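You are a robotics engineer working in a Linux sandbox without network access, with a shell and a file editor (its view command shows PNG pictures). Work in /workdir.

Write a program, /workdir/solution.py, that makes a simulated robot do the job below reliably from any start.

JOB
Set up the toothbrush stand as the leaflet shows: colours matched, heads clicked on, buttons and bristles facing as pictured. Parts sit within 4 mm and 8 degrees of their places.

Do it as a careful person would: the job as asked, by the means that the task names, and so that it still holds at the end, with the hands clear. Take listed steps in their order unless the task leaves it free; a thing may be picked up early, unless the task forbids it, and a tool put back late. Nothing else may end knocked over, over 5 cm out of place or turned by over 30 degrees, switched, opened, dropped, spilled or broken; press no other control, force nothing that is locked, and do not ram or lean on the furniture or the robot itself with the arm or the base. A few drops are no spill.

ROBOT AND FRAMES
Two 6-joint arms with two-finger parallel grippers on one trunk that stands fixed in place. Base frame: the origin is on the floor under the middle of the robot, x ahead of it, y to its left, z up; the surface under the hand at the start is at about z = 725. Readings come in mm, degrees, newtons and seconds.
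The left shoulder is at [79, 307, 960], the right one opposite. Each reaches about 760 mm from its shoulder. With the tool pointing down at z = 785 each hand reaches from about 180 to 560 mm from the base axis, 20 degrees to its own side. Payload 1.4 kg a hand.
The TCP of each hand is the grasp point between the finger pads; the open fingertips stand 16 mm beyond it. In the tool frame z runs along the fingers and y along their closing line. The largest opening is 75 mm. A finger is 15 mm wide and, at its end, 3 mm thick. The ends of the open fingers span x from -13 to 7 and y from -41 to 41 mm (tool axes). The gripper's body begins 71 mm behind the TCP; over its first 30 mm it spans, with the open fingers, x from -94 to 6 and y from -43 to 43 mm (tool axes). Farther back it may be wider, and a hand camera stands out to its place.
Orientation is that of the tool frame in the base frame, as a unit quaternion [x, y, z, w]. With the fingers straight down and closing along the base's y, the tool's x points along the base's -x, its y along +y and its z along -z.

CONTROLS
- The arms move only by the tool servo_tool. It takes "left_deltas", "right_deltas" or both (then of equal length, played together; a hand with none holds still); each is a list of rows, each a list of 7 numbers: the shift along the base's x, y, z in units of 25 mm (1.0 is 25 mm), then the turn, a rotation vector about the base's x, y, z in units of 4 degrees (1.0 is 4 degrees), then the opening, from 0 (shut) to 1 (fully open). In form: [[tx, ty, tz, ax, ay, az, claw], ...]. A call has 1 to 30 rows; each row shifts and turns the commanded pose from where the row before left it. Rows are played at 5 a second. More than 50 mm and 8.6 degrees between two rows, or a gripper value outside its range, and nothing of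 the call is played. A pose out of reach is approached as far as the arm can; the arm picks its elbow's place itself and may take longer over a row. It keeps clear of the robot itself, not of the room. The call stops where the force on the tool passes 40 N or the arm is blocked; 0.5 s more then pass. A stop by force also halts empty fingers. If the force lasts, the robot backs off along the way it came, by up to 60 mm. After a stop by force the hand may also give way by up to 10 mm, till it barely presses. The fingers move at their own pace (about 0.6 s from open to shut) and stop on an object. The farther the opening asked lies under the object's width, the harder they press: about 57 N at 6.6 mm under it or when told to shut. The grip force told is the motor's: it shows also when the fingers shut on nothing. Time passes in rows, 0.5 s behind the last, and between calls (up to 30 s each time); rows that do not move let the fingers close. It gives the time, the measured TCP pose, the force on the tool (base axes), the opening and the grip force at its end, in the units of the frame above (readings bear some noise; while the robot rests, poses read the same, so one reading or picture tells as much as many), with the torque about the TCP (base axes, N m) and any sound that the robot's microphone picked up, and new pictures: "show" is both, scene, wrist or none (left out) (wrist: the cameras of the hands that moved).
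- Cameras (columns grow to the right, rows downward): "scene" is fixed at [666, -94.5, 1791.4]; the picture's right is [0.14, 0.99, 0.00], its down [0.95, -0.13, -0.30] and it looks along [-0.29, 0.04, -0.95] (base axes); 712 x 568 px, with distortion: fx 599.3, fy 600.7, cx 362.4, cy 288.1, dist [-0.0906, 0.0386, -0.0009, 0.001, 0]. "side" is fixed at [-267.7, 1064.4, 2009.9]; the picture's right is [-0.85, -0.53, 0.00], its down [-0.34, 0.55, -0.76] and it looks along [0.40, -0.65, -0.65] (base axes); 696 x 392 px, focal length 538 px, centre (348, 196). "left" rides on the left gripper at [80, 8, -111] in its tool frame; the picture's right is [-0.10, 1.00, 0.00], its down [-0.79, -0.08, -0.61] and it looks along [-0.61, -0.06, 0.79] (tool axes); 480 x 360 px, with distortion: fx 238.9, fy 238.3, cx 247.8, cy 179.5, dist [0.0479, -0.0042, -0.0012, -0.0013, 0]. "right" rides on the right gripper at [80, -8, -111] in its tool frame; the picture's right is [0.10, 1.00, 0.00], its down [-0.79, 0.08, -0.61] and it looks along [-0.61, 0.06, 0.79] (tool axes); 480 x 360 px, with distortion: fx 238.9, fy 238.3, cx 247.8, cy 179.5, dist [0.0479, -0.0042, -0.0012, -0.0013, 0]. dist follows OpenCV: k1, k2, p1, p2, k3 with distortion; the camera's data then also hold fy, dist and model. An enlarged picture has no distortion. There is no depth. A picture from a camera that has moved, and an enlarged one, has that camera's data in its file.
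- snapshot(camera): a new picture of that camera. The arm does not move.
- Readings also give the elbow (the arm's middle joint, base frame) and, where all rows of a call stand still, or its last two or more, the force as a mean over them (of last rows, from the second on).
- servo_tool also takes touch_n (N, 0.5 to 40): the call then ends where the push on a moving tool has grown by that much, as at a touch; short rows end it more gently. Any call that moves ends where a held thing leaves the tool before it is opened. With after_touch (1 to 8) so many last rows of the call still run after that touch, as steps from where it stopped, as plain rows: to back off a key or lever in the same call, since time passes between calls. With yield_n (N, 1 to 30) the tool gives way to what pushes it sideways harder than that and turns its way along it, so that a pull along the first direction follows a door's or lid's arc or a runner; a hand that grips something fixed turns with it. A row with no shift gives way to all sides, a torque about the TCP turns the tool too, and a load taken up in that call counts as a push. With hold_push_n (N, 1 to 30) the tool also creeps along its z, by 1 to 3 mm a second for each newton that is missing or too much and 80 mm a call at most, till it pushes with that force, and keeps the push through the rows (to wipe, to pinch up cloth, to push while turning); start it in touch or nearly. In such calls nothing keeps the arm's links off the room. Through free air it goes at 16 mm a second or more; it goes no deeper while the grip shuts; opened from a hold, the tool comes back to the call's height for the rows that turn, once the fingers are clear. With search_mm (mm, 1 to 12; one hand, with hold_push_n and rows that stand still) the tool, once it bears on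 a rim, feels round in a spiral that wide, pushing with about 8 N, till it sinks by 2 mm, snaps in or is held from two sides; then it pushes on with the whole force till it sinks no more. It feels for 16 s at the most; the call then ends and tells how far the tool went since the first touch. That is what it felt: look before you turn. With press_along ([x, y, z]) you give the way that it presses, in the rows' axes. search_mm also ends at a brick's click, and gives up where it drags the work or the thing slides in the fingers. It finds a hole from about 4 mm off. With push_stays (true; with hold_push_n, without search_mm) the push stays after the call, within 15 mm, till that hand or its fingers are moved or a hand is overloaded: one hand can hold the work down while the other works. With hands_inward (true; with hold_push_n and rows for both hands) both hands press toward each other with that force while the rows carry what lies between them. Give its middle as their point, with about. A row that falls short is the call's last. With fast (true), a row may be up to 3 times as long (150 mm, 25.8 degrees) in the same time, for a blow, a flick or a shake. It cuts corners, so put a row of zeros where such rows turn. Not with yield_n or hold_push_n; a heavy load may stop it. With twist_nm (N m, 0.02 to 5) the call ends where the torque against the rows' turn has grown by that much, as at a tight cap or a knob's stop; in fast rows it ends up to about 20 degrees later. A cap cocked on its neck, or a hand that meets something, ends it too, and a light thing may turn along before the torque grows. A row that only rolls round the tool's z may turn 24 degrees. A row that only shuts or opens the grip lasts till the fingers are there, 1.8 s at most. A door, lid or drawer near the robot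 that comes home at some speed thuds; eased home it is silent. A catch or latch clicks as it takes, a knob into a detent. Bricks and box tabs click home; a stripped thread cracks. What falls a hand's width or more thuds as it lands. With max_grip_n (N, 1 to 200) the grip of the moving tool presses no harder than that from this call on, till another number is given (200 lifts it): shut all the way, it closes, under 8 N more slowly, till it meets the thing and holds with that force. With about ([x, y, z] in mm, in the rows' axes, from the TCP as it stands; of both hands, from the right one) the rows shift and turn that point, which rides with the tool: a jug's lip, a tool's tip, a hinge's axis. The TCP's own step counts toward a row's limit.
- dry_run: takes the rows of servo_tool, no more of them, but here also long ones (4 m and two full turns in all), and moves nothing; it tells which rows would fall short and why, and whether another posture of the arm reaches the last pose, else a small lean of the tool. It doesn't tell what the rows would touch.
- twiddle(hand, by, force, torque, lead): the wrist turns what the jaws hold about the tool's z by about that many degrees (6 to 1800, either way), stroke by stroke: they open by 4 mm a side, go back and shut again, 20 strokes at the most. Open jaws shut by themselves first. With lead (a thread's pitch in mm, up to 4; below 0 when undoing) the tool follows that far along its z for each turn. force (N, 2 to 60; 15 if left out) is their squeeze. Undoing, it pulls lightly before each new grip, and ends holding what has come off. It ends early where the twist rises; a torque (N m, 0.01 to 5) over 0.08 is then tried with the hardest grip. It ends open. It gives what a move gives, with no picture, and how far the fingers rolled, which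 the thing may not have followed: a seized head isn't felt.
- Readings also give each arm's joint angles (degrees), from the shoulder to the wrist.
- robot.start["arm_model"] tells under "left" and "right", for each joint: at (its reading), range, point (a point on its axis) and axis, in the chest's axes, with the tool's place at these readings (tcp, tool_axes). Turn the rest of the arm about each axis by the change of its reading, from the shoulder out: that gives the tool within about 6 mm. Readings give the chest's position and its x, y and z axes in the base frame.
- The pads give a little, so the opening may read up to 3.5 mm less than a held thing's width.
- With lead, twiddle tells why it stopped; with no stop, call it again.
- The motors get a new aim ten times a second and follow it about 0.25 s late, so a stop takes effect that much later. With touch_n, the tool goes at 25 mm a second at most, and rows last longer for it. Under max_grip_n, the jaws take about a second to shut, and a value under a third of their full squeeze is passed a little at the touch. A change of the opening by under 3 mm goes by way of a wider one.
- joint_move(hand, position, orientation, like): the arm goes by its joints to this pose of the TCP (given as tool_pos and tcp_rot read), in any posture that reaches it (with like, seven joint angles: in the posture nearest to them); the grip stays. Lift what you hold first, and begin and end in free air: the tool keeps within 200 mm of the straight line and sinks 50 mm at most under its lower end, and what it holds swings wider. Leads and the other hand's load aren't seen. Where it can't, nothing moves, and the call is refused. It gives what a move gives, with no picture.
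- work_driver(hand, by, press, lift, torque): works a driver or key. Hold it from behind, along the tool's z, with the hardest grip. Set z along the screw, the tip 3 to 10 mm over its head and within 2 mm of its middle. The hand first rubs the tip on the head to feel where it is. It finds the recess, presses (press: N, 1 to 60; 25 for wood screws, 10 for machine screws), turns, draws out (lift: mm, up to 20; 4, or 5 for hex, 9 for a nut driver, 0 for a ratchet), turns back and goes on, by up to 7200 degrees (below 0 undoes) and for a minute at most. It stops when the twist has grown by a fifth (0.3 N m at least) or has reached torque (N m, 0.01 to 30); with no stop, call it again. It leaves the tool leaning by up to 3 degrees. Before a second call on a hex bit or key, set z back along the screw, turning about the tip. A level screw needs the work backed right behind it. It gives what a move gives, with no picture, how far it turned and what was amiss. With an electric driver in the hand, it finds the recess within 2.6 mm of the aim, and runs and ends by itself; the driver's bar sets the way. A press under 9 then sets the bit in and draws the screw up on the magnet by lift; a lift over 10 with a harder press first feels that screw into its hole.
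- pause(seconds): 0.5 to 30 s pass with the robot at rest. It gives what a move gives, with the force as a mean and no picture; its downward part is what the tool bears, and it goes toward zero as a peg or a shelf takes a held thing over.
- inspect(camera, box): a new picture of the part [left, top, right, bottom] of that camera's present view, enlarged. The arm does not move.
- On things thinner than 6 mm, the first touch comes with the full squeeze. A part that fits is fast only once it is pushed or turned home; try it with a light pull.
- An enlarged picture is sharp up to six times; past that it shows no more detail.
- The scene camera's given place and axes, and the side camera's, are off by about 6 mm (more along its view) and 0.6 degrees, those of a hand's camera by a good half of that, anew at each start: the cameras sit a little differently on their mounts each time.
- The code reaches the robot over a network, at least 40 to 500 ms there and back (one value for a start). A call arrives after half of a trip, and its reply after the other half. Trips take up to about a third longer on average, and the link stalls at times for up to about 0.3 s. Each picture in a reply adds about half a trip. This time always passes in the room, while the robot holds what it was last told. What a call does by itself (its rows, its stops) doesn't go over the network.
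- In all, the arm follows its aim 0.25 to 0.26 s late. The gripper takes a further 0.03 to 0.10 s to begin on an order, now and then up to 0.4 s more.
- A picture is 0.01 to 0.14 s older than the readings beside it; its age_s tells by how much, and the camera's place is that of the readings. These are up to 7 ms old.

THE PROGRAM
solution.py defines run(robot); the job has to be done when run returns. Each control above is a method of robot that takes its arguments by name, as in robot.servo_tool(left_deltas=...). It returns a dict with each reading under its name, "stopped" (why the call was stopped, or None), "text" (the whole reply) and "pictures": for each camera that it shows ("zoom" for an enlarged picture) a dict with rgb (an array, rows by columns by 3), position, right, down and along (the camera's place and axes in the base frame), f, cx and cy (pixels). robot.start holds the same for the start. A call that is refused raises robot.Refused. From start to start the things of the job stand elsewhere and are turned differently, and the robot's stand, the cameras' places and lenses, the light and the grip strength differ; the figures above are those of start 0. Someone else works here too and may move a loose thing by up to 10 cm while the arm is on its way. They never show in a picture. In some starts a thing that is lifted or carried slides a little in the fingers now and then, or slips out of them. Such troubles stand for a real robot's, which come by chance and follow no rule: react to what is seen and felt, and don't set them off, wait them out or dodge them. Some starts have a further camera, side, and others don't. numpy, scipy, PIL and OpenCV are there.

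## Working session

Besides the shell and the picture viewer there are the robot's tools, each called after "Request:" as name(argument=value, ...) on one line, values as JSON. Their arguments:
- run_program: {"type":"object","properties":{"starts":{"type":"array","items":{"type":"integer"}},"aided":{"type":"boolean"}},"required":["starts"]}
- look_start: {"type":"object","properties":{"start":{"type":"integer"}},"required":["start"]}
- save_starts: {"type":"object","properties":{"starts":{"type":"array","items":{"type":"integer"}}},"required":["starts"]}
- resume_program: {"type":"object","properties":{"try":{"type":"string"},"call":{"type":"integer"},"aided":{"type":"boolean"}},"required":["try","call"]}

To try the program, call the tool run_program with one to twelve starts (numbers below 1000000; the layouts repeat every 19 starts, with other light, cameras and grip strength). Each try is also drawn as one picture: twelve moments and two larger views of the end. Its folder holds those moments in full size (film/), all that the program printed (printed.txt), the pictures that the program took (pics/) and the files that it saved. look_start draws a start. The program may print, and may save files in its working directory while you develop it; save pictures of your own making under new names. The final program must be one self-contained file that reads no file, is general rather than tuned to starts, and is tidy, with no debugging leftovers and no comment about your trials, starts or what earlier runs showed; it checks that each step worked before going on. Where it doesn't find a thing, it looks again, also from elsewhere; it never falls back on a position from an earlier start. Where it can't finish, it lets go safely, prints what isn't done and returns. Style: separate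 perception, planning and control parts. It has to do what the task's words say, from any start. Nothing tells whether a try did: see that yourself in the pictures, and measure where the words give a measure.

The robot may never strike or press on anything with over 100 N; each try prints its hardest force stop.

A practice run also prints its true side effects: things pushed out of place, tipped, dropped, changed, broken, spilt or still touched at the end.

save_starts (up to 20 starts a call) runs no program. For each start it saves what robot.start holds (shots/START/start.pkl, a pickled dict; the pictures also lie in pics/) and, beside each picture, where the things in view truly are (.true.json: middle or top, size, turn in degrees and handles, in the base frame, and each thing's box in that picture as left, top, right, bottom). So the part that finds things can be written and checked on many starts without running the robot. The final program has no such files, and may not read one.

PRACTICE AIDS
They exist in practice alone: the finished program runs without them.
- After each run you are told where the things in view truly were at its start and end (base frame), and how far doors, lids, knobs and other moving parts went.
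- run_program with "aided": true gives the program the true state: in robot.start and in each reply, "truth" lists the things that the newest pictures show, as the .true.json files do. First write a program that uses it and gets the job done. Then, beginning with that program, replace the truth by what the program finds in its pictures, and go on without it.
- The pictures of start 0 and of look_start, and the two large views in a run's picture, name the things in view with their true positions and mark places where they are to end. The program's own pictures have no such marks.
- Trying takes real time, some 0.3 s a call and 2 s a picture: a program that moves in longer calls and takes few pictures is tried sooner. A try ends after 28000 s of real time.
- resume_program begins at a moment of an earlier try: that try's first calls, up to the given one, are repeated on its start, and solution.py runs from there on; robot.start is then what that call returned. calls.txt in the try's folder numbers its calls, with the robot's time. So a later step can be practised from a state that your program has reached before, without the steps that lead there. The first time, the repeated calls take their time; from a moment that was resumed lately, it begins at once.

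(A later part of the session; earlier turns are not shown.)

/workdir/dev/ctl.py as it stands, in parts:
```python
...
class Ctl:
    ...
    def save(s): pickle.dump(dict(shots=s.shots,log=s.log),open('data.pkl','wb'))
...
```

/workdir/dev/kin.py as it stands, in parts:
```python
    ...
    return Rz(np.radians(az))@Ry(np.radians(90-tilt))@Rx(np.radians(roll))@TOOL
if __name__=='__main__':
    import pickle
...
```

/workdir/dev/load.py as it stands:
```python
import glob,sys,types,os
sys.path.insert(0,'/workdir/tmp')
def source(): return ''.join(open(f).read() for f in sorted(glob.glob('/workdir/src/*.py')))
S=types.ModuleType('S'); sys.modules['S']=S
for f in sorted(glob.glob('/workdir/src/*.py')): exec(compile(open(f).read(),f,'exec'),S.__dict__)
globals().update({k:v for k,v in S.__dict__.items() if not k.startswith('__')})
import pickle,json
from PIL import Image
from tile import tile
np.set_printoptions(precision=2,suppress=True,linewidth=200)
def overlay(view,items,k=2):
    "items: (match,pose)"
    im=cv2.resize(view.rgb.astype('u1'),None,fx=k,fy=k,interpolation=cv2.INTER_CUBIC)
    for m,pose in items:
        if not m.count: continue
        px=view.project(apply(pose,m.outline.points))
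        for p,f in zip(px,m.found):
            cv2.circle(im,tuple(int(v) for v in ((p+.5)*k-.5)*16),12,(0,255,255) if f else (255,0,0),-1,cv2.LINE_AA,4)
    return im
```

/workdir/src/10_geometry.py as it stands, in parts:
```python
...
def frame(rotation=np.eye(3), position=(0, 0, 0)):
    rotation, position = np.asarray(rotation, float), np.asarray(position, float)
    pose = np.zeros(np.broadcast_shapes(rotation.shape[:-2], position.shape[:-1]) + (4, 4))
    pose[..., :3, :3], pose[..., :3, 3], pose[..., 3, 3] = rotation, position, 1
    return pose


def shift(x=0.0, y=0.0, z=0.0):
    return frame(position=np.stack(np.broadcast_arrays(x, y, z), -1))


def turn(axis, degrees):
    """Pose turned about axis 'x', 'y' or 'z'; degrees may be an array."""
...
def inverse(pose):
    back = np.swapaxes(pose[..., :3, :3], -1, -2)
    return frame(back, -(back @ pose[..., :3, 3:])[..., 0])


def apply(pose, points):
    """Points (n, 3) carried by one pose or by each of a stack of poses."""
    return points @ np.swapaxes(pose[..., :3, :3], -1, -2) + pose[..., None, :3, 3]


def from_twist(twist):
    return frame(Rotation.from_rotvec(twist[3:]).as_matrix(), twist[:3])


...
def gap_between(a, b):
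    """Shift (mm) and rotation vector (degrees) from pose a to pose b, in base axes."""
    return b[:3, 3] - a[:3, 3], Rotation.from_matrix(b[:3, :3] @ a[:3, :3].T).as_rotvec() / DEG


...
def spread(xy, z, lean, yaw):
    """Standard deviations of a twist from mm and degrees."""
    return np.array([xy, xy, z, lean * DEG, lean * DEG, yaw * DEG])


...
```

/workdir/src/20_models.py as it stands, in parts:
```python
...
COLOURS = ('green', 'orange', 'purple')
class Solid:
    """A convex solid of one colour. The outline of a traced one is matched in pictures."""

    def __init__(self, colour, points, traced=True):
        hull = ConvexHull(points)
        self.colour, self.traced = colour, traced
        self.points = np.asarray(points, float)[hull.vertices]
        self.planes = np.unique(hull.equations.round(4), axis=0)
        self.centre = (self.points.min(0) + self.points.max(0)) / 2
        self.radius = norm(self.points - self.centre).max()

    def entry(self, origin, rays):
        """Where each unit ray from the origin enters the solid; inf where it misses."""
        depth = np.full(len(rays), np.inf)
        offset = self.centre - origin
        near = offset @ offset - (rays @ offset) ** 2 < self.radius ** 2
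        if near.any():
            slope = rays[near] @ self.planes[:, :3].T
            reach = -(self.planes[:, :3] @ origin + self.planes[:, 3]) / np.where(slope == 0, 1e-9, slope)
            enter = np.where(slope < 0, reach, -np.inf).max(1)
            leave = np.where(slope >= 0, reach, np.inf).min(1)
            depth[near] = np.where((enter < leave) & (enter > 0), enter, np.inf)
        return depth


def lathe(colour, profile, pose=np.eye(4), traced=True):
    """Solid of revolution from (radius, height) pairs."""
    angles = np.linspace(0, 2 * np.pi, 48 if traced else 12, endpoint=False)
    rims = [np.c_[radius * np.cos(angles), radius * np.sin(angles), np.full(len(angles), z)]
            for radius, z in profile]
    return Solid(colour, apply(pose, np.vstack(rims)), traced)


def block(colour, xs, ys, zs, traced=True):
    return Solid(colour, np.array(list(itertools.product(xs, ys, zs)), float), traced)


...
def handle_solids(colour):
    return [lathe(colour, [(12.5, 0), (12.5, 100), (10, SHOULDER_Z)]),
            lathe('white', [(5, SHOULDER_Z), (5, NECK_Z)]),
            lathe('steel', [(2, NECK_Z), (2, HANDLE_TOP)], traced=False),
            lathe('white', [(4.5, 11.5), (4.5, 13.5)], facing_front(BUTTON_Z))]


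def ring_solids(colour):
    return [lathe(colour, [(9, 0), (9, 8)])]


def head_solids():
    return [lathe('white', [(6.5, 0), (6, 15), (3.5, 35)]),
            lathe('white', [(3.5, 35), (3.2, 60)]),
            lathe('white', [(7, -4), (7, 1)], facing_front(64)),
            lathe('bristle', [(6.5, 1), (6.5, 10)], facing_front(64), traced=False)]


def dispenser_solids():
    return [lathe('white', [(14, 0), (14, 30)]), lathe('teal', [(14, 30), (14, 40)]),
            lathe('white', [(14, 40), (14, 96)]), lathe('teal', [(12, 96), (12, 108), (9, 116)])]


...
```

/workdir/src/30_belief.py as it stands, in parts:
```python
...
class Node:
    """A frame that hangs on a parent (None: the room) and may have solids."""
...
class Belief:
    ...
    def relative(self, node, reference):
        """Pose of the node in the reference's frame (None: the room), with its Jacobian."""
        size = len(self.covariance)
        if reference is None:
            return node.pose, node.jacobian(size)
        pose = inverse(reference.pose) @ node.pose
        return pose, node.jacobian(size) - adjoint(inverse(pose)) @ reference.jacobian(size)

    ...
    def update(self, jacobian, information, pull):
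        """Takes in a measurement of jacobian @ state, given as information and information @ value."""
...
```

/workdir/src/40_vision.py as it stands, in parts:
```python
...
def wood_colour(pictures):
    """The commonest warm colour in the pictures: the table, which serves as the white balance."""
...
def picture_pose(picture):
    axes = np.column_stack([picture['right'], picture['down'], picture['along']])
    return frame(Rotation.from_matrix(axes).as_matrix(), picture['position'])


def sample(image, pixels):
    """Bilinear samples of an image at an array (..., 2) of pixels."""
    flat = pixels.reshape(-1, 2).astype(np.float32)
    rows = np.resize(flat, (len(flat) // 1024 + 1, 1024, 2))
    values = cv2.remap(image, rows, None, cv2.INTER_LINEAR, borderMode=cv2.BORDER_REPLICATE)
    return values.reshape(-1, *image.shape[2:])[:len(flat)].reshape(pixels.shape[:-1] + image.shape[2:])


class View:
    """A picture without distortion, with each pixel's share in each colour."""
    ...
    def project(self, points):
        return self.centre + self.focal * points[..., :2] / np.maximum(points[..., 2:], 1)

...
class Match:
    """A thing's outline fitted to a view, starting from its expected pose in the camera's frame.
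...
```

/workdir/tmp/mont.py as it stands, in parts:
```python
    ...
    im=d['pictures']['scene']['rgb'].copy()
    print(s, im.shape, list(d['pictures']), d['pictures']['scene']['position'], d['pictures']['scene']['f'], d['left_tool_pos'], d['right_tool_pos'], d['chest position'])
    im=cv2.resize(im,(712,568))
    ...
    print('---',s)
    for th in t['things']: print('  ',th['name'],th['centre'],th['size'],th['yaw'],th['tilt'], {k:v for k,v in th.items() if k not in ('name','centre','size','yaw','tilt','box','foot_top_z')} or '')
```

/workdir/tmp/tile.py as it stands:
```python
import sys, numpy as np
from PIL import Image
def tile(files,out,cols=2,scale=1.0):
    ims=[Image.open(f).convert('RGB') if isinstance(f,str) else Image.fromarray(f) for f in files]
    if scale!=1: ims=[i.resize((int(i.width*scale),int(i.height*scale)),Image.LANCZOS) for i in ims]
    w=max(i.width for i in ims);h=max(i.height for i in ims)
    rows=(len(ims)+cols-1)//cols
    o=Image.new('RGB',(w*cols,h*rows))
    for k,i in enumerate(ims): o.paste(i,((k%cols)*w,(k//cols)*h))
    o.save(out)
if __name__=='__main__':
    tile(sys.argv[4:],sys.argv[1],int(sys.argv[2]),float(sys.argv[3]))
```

```bash
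cd /workdir; head -14 runs/009_start0/printed.txt | cut -c1-420; python3 tmp/tile.py tmp/a.png 4 1.0 runs/009_start0/g{0,0z,1,2,3,4,4z,5,6,7,0r,4r}.png
```

```text
2s  right cmd [430. -50. 960.] err [-31.9 -48.5  14.2] [ 0.2 -0.3 -9.1] F [-2.0, -0.9, -0.6] w 74.7 0.2  ['right hand out of reach, approached as far as the arm can: row 5 (row 5: joint 4 at its end (1 is at the shoulder); short by 20.0 mm and 3.0 degrees)']
5s  left cmd [ 326.8   97.4 1030. ] err [ 0.5 -1.2 -0.1] [ 0.1 -0.1 -0.2] F [0.2, 0.9, 0.9] w 75.1 0.0  
7s  right cmd [430. -50. 960.] err [-30.9 -48.2  13.9] [ 0.3 -0.3 -8.8] F [-0.6, 0.5, 0.0] w 0.0 41.4  
11s  right cmd [430. -50. 960.] err [-31.1 -48.4  12.4] [ 0.2 -0.2 -8.8] F [-0.5, 0.3, 0.0] w 74.9 0.1  
15s  right cmd [430. -50. 960.] err [-29.8 -48.3  10.9] [-0.4 -0.1 -8.4] F [1.1, 0.1, 0.0] w 74.9 0.0  
18s  right cmd [430. -50. 960.] err [-30.9 -48.1  11.8] [-0.5  0.3 -8.5] F [1.0, 0.8, -0.5] w 74.9 0.1  
21s  right cmd [430. -50. 960.] err [-31.  -48.6  11.9] [-0.5  0.1 -8.8] F [-1.4, -0.2, -0.4] w 22.9 0.1  
27s  right cmd [430. -50. 960.] err [-30.1 -48.8  11.3] [ 0.2  0.1 -9.2] F [0.0, 0.3, 0.4] w 22.9 0.0  
30s  right cmd [430. -50. 960.] err [-30.  -48.9  11.2] [-0.1  0.5 -9. ] F [-0.8, 0.1, -0.3] w 22.9 0.0  
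33s  right cmd [430. -50. 960.] err [-30.  -48.4  11.2] [ 0.2  0.3 -8.9] F [0.0, 1.4, 0.2] w 75.1 0.1  
36s  left cmd [ 300.  300. 1000.] err [-0.1 -0.1 -1. ] [-0.2  0.1 -0.4] F [-0.5, -0.4, -1.0] w 75.1 0.1  
40s  right cmd [ 400. -110.  920.] err [-30.6 -48.1  12.7] [ 2.3  1.4 -8.3] F [0.6, 0.4, -0.8] w 75.1 0.0  
41s  right cmd [ 400. -110.  860.] err [-29.8 -48.2  14.3] [ 2.4  1.  -8.4] F [-0.5, 0.2, -0.1] w 75.1 0.0  
43s  right cmd [ 400. -110.  860.] err [-29.9 -48.2  14.3] [ 2.4  1.  -8.4] F [1.1, -0.7, -0.8] w 75.1 0.1  
```

View /workdir/tmp/a.png

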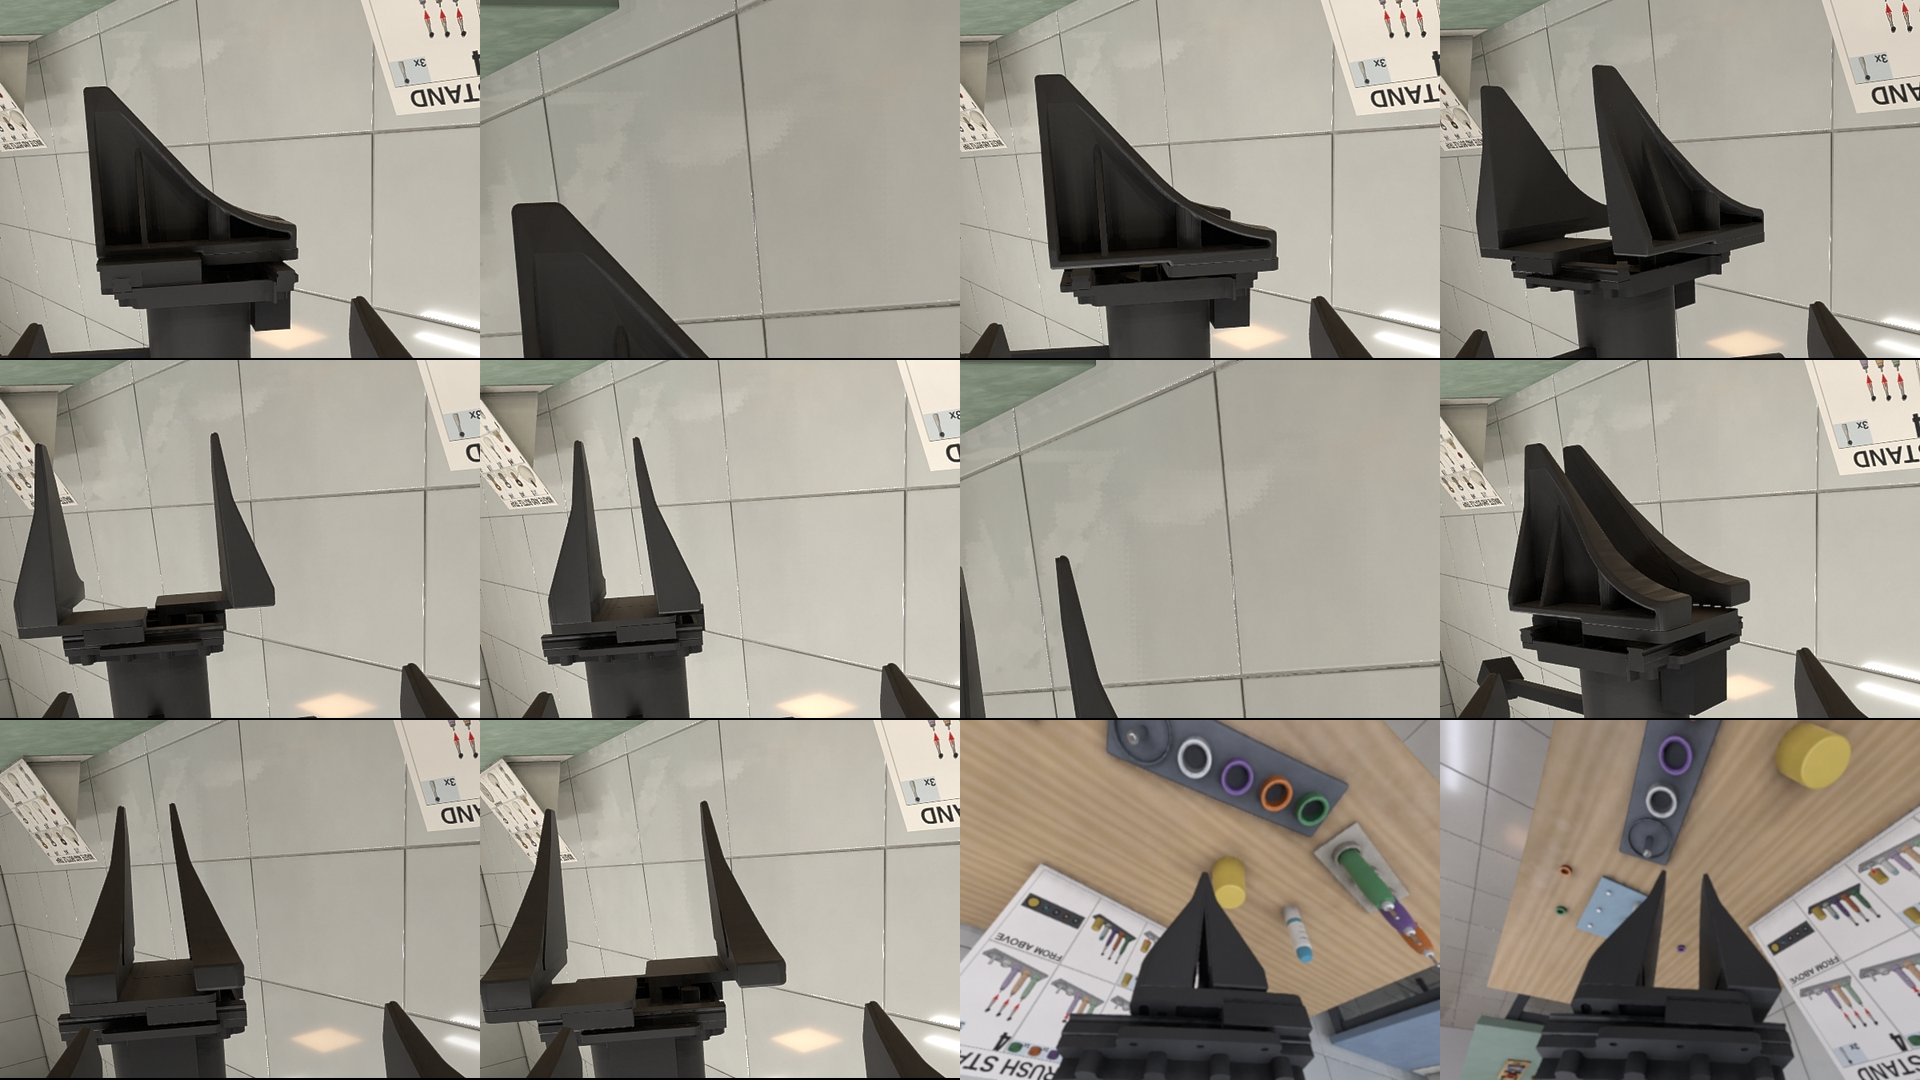

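```bash
cd /workdir; cat > tmp/q.py <<'E'
import sys; sys.path.insert(0,'dev')
from load import *
D=pickle.load(open('runs/009_start0/data.pkl','rb')); sh={s['name']:s for s in D['shots']}
ims=[]
for name,plane,c in (('g0','y',2),('g3','x',4),('g4','x',4)):
    s=sh[name]; r=s['read']; T=frame(Rotation.from_quat(r['right_tcp_rot']).as_matrix(),r['right_tool_pos'])
    v=View(s['pic'],None,np.zeros(3)); M=inverse(picture_pose(s['pic']))@T
    k=4.5; a=np.arange(-100,30,1/k) if plane=='y' else np.arange(-75,75,1/k); z=np.arange(35,-115,-1/k)
    A,Z=np.meshgrid(a,z); X=np.stack([A,0*A+c,Z] if plane=='y' else [0*A+c,A,Z],-1)
    im=(255*(sample(v.rgb,v.project(apply(M,X)))/255)**.55).astype('u1').copy()
    for i in range(int(np.ceil(a[0]/10))*10,int(a[-1]),10):
        u=int((i-a[0])*k); im[:,u]=im[:,u]*.6+np.array([100,0,0]); cv2.putText(im,str(i),(u-10,12),0,.35,(0,0,255))
    for i in range(30,-115,-10):
        u=int((35-i)*k); im[u]=im[u]*.6+np.array([100,0,0]); cv2.putText(im,str(i),(0,u),0,.35,(0,0,255))
    ims.append(im)
tile(ims,'tmp/a.png',3)
E
python3 tmp/q.py
```

```text
(no output)
```

View /workdir/tmp/a.png

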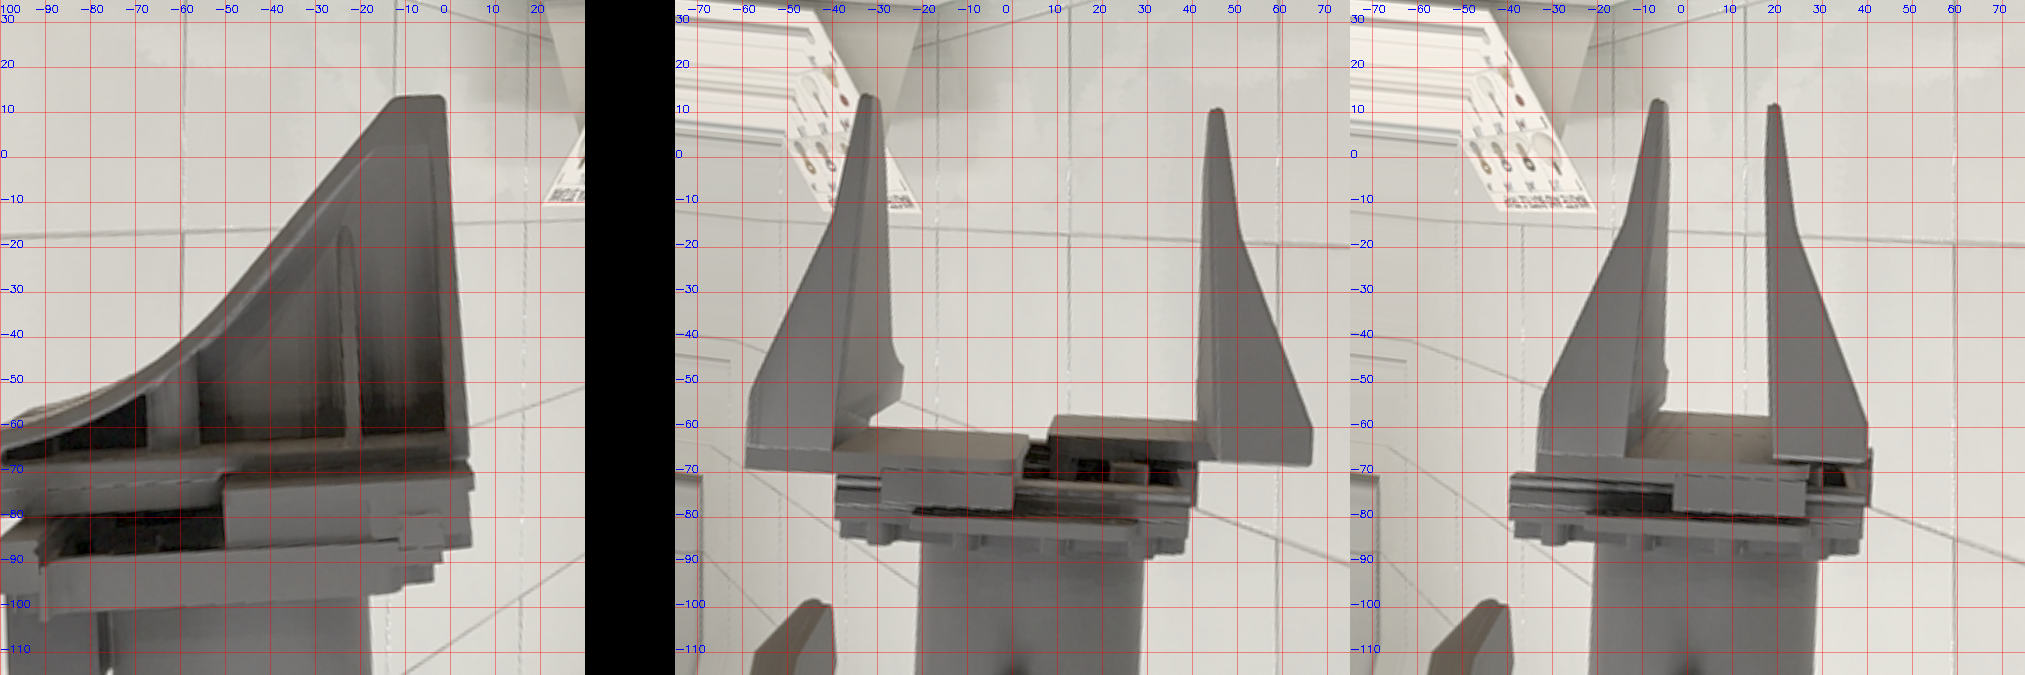

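```bash
cd /workdir; cat >> src/20_models.py <<'E'
def finger_solids(side):
    """One finger in the tool's axes with its pad at y = 0; side is +1 or -1."""
    def piece(sections, traced):
        return Solid('black', np.array([(x, side * y, z) for z, xs, ys in sections for x in xs for y in ys]), traced)

    knuckle = (-12, (-31, 6.5), (0, 6.7))
    return [piece([(16, (-3.5, 5.5), (0.3, 2.3)), (14.5, (-6, 6.5), (0, 3)), knuckle], True),
            piece([knuckle, (-52, (-72, 6.5), (2.5, 24)), (-66, (-94, 6.5), (3, 24))], False)]


def gripper_solids():
    return [block('black', (-94, 8), (-43, 43), (-101, -64), traced=False),
            lathe('black', [(30, -200), (30, -101)], shift(-44), traced=False)]


E
cat > dev/calib.py <<'E'
from load import *
def truth_things(s):
    seen={}
    for cam in ('scene','left','right','side'):
        for k in (s%19,s%19+19):
            for th in json.load(open(f'/workdir/shots/{k}/pics/000_{cam}.true.json'))['things']: seen[th['name'],tuple(th['centre'])]=th
    return list(seen.values())
def tpose(t): return shift(t['centre'][0],t['centre'][1],t['foot_top_z'][0])@turn('z',t['yaw'])
def nodes_from_truth(T):
    out=[]; holder=[tpose(t) for t in T if t['name']=='handle holder'][0]
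    for t in T:
        n=t['name']; P=tpose(t)
        if n=='toothbrush handle':
            c={1:'green',0:'purple',-1:'orange'}[round((inverse(holder)@P)[0,3]/65)]; out.append(Node('handle '+c,P,None,handle_solids(c)))
        elif n=='marker ring': out.append(Node('ring',P,None,ring_solids('green')))
        elif n=='brush head': out.append(Node('head',P@shift(y=0),None,head_solids()))
        elif n!='leaflet':
            k={'toothbrush stand':'stand','handle holder':'holder','brush head rack':'rack','toothpaste dispenser':'dispenser','rinsing beaker':'beaker'}[n]
            out.append(Node(k,P,None,getattr(S,k+'_solids')()))
    order=['stand','rack','beaker','handle','holder','dispenser','ring','head']
    return sorted(out,key=lambda n:order.index(n.name.split()[0]))
def read_pose(r,h): return frame(Rotation.from_quat(r[h+'_tcp_rot']).as_matrix(),r[h+'_tool_pos'])
def grip_solids(r,h,pic):
    M=inverse(picture_pose(pic))@read_pose(r,h); w=r[h+'_width']/2
    return [(s,M) for s in gripper_solids()]+[(s,M@shift(y=k*w)) for k in (1,-1) for s in finger_solids(k)]
def fit_picture(view,pic,things,extra,dev=(8,8,3,3),passes=2,odev=(.35,.15,.1,.35)):
    b=Belief(); cam=b.add(Node('cam',picture_pose(pic)),spread(*dev))
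    out=[]
    for ps in range(passes):
        ns=[Node(t.name,t.local,None,t.solids) for t in things]
        if ps:
            b=Belief(); cam=b.add(Node('cam',cam.local),spread(2,2,.7,.7))
        for n in ns: b.add(n,spread(*odev))
        out=[]
        for n,t in zip(ns,things):
            back=inverse(cam.pose); oth=extra+[(s,back@o.pose) for o in ns if o is not n for s in o.solids]
            pose,J=b.relative(n,cam); C=J@b.covariance@J.T
            m=Match(view,n.solids,pose,C,oth)
            if n.name=='ring' and m.count and not getattr(t,'sure',0):
                ms={c:Match(view,ring_solids(c),pose,C,oth) for c in COLOURS}; c=max(ms,key=lambda c:ms[c].support); m=ms[c]
                if m.support>.8: t.solids=n.solids=ring_solids(c); t.sure=1
            if m.count and m.support>.55 and m.surprise<25: b.update(J,m.information,m.pull)
            if m.count: out.append((n,m,pose@from_twist(m.twist)))
    return b,cam,out
if __name__=='__main__':
    s=int(sys.argv[2]); D=pickle.load(open(f'/workdir/runs/{sys.argv[1]}_start{s}/data.pkl','rb')); things=nodes_from_truth(truth_things(s)); ims=[]
    import time
    for sh in D['shots']:
        if sh['name'] not in sys.argv[3:]: continue
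        h='left' if sh['name'][0]=='l' or sh['name'].endswith('left') else 'right'
        st=pickle.load(open(f'/workdir/shots/{s}/start.pkl','rb'))
        wood=wood_colour([st['pictures'][h]]+[x['pic'] for x in D['shots'] if x['name'].endswith(h) or x['name'][0]==h[0]])
        t=time.time(); v=View(sh['pic'],None,wood); t1=time.time(); b,cam,out=fit_picture(v,sh['pic'],things,grip_solids(sh['read'],h,sh['pic']))
        d,w=gap_between(picture_pose(sh['pic']),cam.pose)
        print(sh['name'],f'{t1-t:.2f} {time.time()-t1:.2f}s',d,w,[(n.name,m.count,round(m.support,2)) for n,m,p in out])
        ims.append(overlay(v,[(m,p) for n,m,p in out]))
    tile(ims,'/workdir/tmp/a.png',2)
E
python3 dev/calib.py 008 5 p0_left p6_left p2_right p5_right
```

```text
p0_left 0.16 1.03s [ 1.39 -0.82 -3.38] [-1.52  2.48  1.13] [('stand', 170, np.float64(0.85)), ('rack', 35, np.float64(0.8)), ('beaker', 75, np.float64(0.97)), ('handle green', 72, np.float64(0.94)), ('handle orange', 68, np.float64(0.96)), ('handle purple', 72, np.float64(0.99)), ('holder', 100, np.float64(0.97)), ('dispenser', 84, np.float64(0.96)), ('ring', 13, np.float64(0.15)), ('head', 31, np.float64(0.65))]
p2_right 0.19 0.92s [-12.63   6.19  -5.27] [-1.75 -3.73  4.15] [('stand', 199, np.float64(0.8)), ('rack', 111, np.float64(0.9)), ('beaker', 83, np.float64(1.0)), ('handle green', 66, np.float64(0.85)), ('holder', 41, np.float64(0.98)), ('dispenser', 104, np.float64(0.96)), ('ring', 21, np.float64(0.9)), ('ring', 18, np.float64(1.0)), ('head', 31, np.float64(0.84)), ('head', 33, np.float64(0.82)), ('head', 37, np.float64(0.84))]
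p5_right 0.13 0.77s [-14.15   6.23  -3.13] [-2.69 -3.1   4.61] [('stand', 197, np.float64(0.92)), ('rack', 107, np.float64(0.96)), ('beaker', 95, np.float64(0.95)), ('ring', 11, np.float64(1.0)), ('ring', 22, np.float64(1.0)), ('ring', 9, np.float64(1.0)), ('head', 32, np.float64(0.75)), ('head', 30, np.float64(0.7)), ('head', 28, np.float64(0.71))]
p6_left 0.14 0.66s [ 7.3  -0.23  7.19] [-0.79  3.38  1.53] [('stand', 224, np.float64(0.94)), ('beaker', 94, np.float64(0.93)), ('handle green', 67, np.float64(0.93)), ('handle orange', 87, np.float64(0.85)), ('handle purple', 70, np.float64(0.99)), ('holder', 94, np.float64(0.97)), ('dispenser', 106, np.float64(0.92))]
```

View /workdir/tmp/a.png

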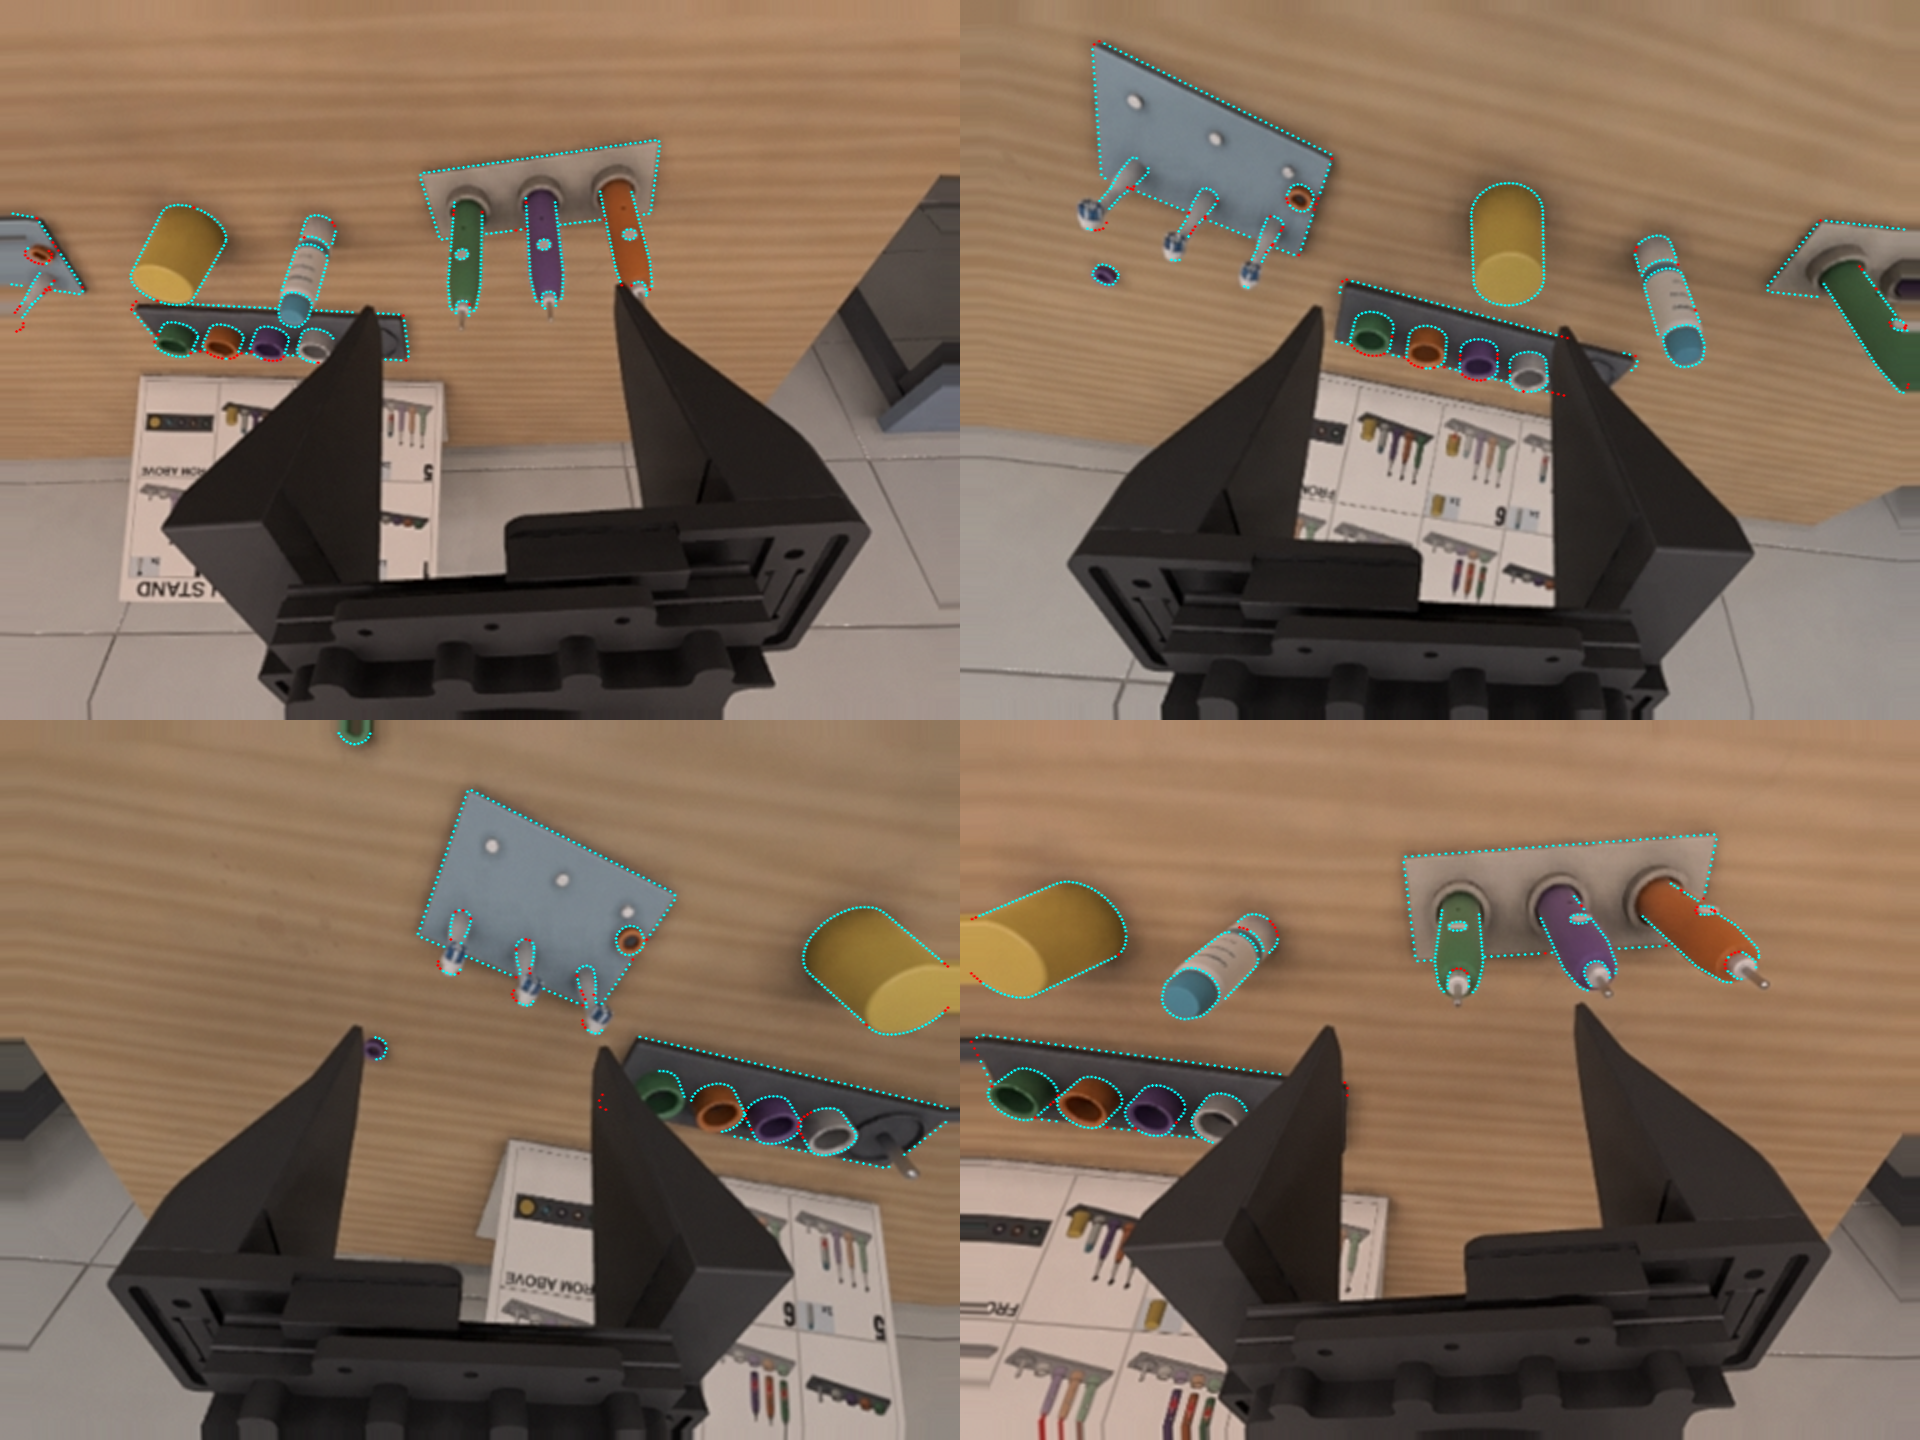

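```bash
cd /workdir; cat > tmp/q.py <<'E'
import sys; sys.path.insert(0,'dev')
from calib import *
D=pickle.load(open('runs/005_start0/data.pkl','rb')); sh={s['name']:s for s in D['shots']}; things=nodes_from_truth(truth_things(0))
st=pickle.load(open('shots/0/start.pkl','rb'))
def rect(base,name,thing,a,z,k,step,idx=0):
    h='left' if base[0]=='l' else 'right'; wood=wood_colour([st['pictures'][h]]+[x['pic'] for x in D['shots'] if x['name'][0]==h[0]])
    s=sh[base]; v=View(s['pic'],None,wood); b,cam,out=fit_picture(v,s['pic'],things,grip_solids(s['read'],h,s['pic']))
    n=[n for n in b.nodes if n.name==thing][idx]; v=View(sh[name]['pic'],None,wood)
    d=n.pose[:3,3]-cam.pose[:3,3]; M=inverse(cam.pose)@shift(*n.pose[:3,3])@turn('z',np.degrees(np.arctan2(d[1],d[0]))-90)
    print(name,'cam',(inverse(M))[:3,3])
    A,Z=np.meshgrid(np.arange(-a,a,1/k),np.arange(z[1],z[0],-1/k)); im=sample(v.rgb,v.project(apply(M,np.stack([A,0*A,Z],-1)))).astype('u1').copy()
    for i in range(-a//step*step+step,a,step):
        u=int((i+a)*k); im[:,u]=im[:,u]*.7; cv2.putText(im,str(i),(u-8,12),0,.35,(0,0,255))
    for i in range(z[1]//step*step,z[0],-step):
        u=int((z[1]-i)*k); im[u]=im[u]*.7; cv2.putText(im,str(i),(0,u),0,.35,(0,0,255))
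    return im
ims=[rect('l2','l2a','handle orange',16,(92,152),15,2),rect('l2','l2b','handle purple',24,(-5,155),5.6,5),rect('l2','l2b','handle orange',24,(-5,155),5.6,5),rect('l1','l1a','dispenser',20,(-10,125),6.6,5),rect('r1','r1a','head',14,(-8,78),10.4,2,1)]
H=max(i.shape[0] for i in ims); Image.fromarray(np.hstack([np.pad(i,((0,H-i.shape[0]),(0,4),(0,0))) for i in ims])).save('tmp/a.png')
E
python3 tmp/q.py
```

```text
l2a cam [  -0.   -184.67  105.  ]
l2b cam [  -0.   -202.29  105.  ]
l2b cam [  -0.   -184.67  105.  ]
l1a cam [   0.   -319.08  220.36]
r1a cam [   0.   -157.     92.27]
```

View /workdir/tmp/a.png

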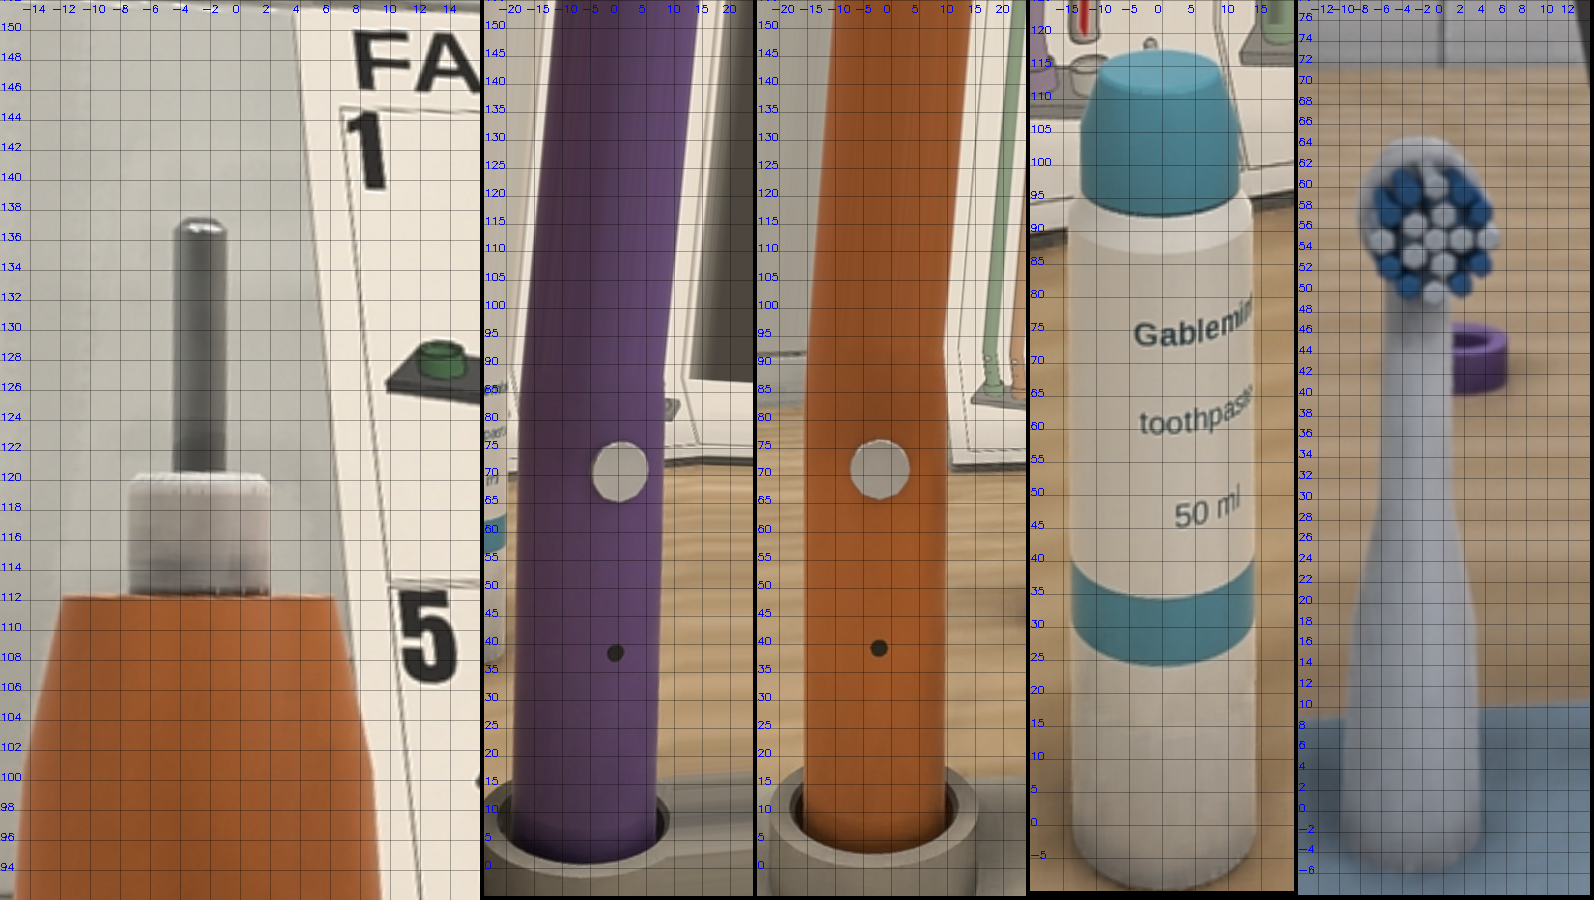

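```bash
cd /workdir; sed -i 's/round(m.support,2))/round(float(m.support),2),int(m.surprise))/' dev/calib.py; python3 dev/calib.py 005 0 l2 r1 r3 l1
```

```text
l1 0.15 0.53s [-3.77  2.75 -2.86] [-0.99 -0.22 -0.62] [('beaker', 54, 1.0, 0), ('handle green', 112, 0.78, 1), ('handle orange', 100, 0.87, 4), ('handle purple', 106, 0.87, 0), ('dispenser', 127, 0.82, 7)]
l2 0.19 0.62s [  4.96   8.83 -20.1 ] [-0.94 -3.25 -2.43] [('stand', 16, 0.69, 0), ('beaker', 41, 0.73, 7), ('handle green', 135, 0.1, 3), ('handle orange', 135, 0.61, 56), ('handle purple', 99, 0.71, 35), ('holder', 42, 0.67, 6), ('dispenser', 142, 0.51, 6)]
r1 0.17 0.67s [ -1.29   7.75 -12.83] [-1.18 -5.27 -1.81] [('stand', 8, 0.75, 0), ('rack', 34, 0.85, 25), ('ring', 14, 0.79, 16), ('head', 97, 0.89, 0), ('head', 85, 0.92, 27), ('head', 94, 0.65, 46)]
r3 0.14 0.63s [-7.96  6.5  -4.73] [-0.43 -3.81  0.74] [('stand', 410, 0.85, 0), ('rack', 10, 0.6, 37), ('beaker', 67, 0.96, 4), ('holder', 33, 0.97, 10), ('dispenser', 125, 0.9, 11)]
```

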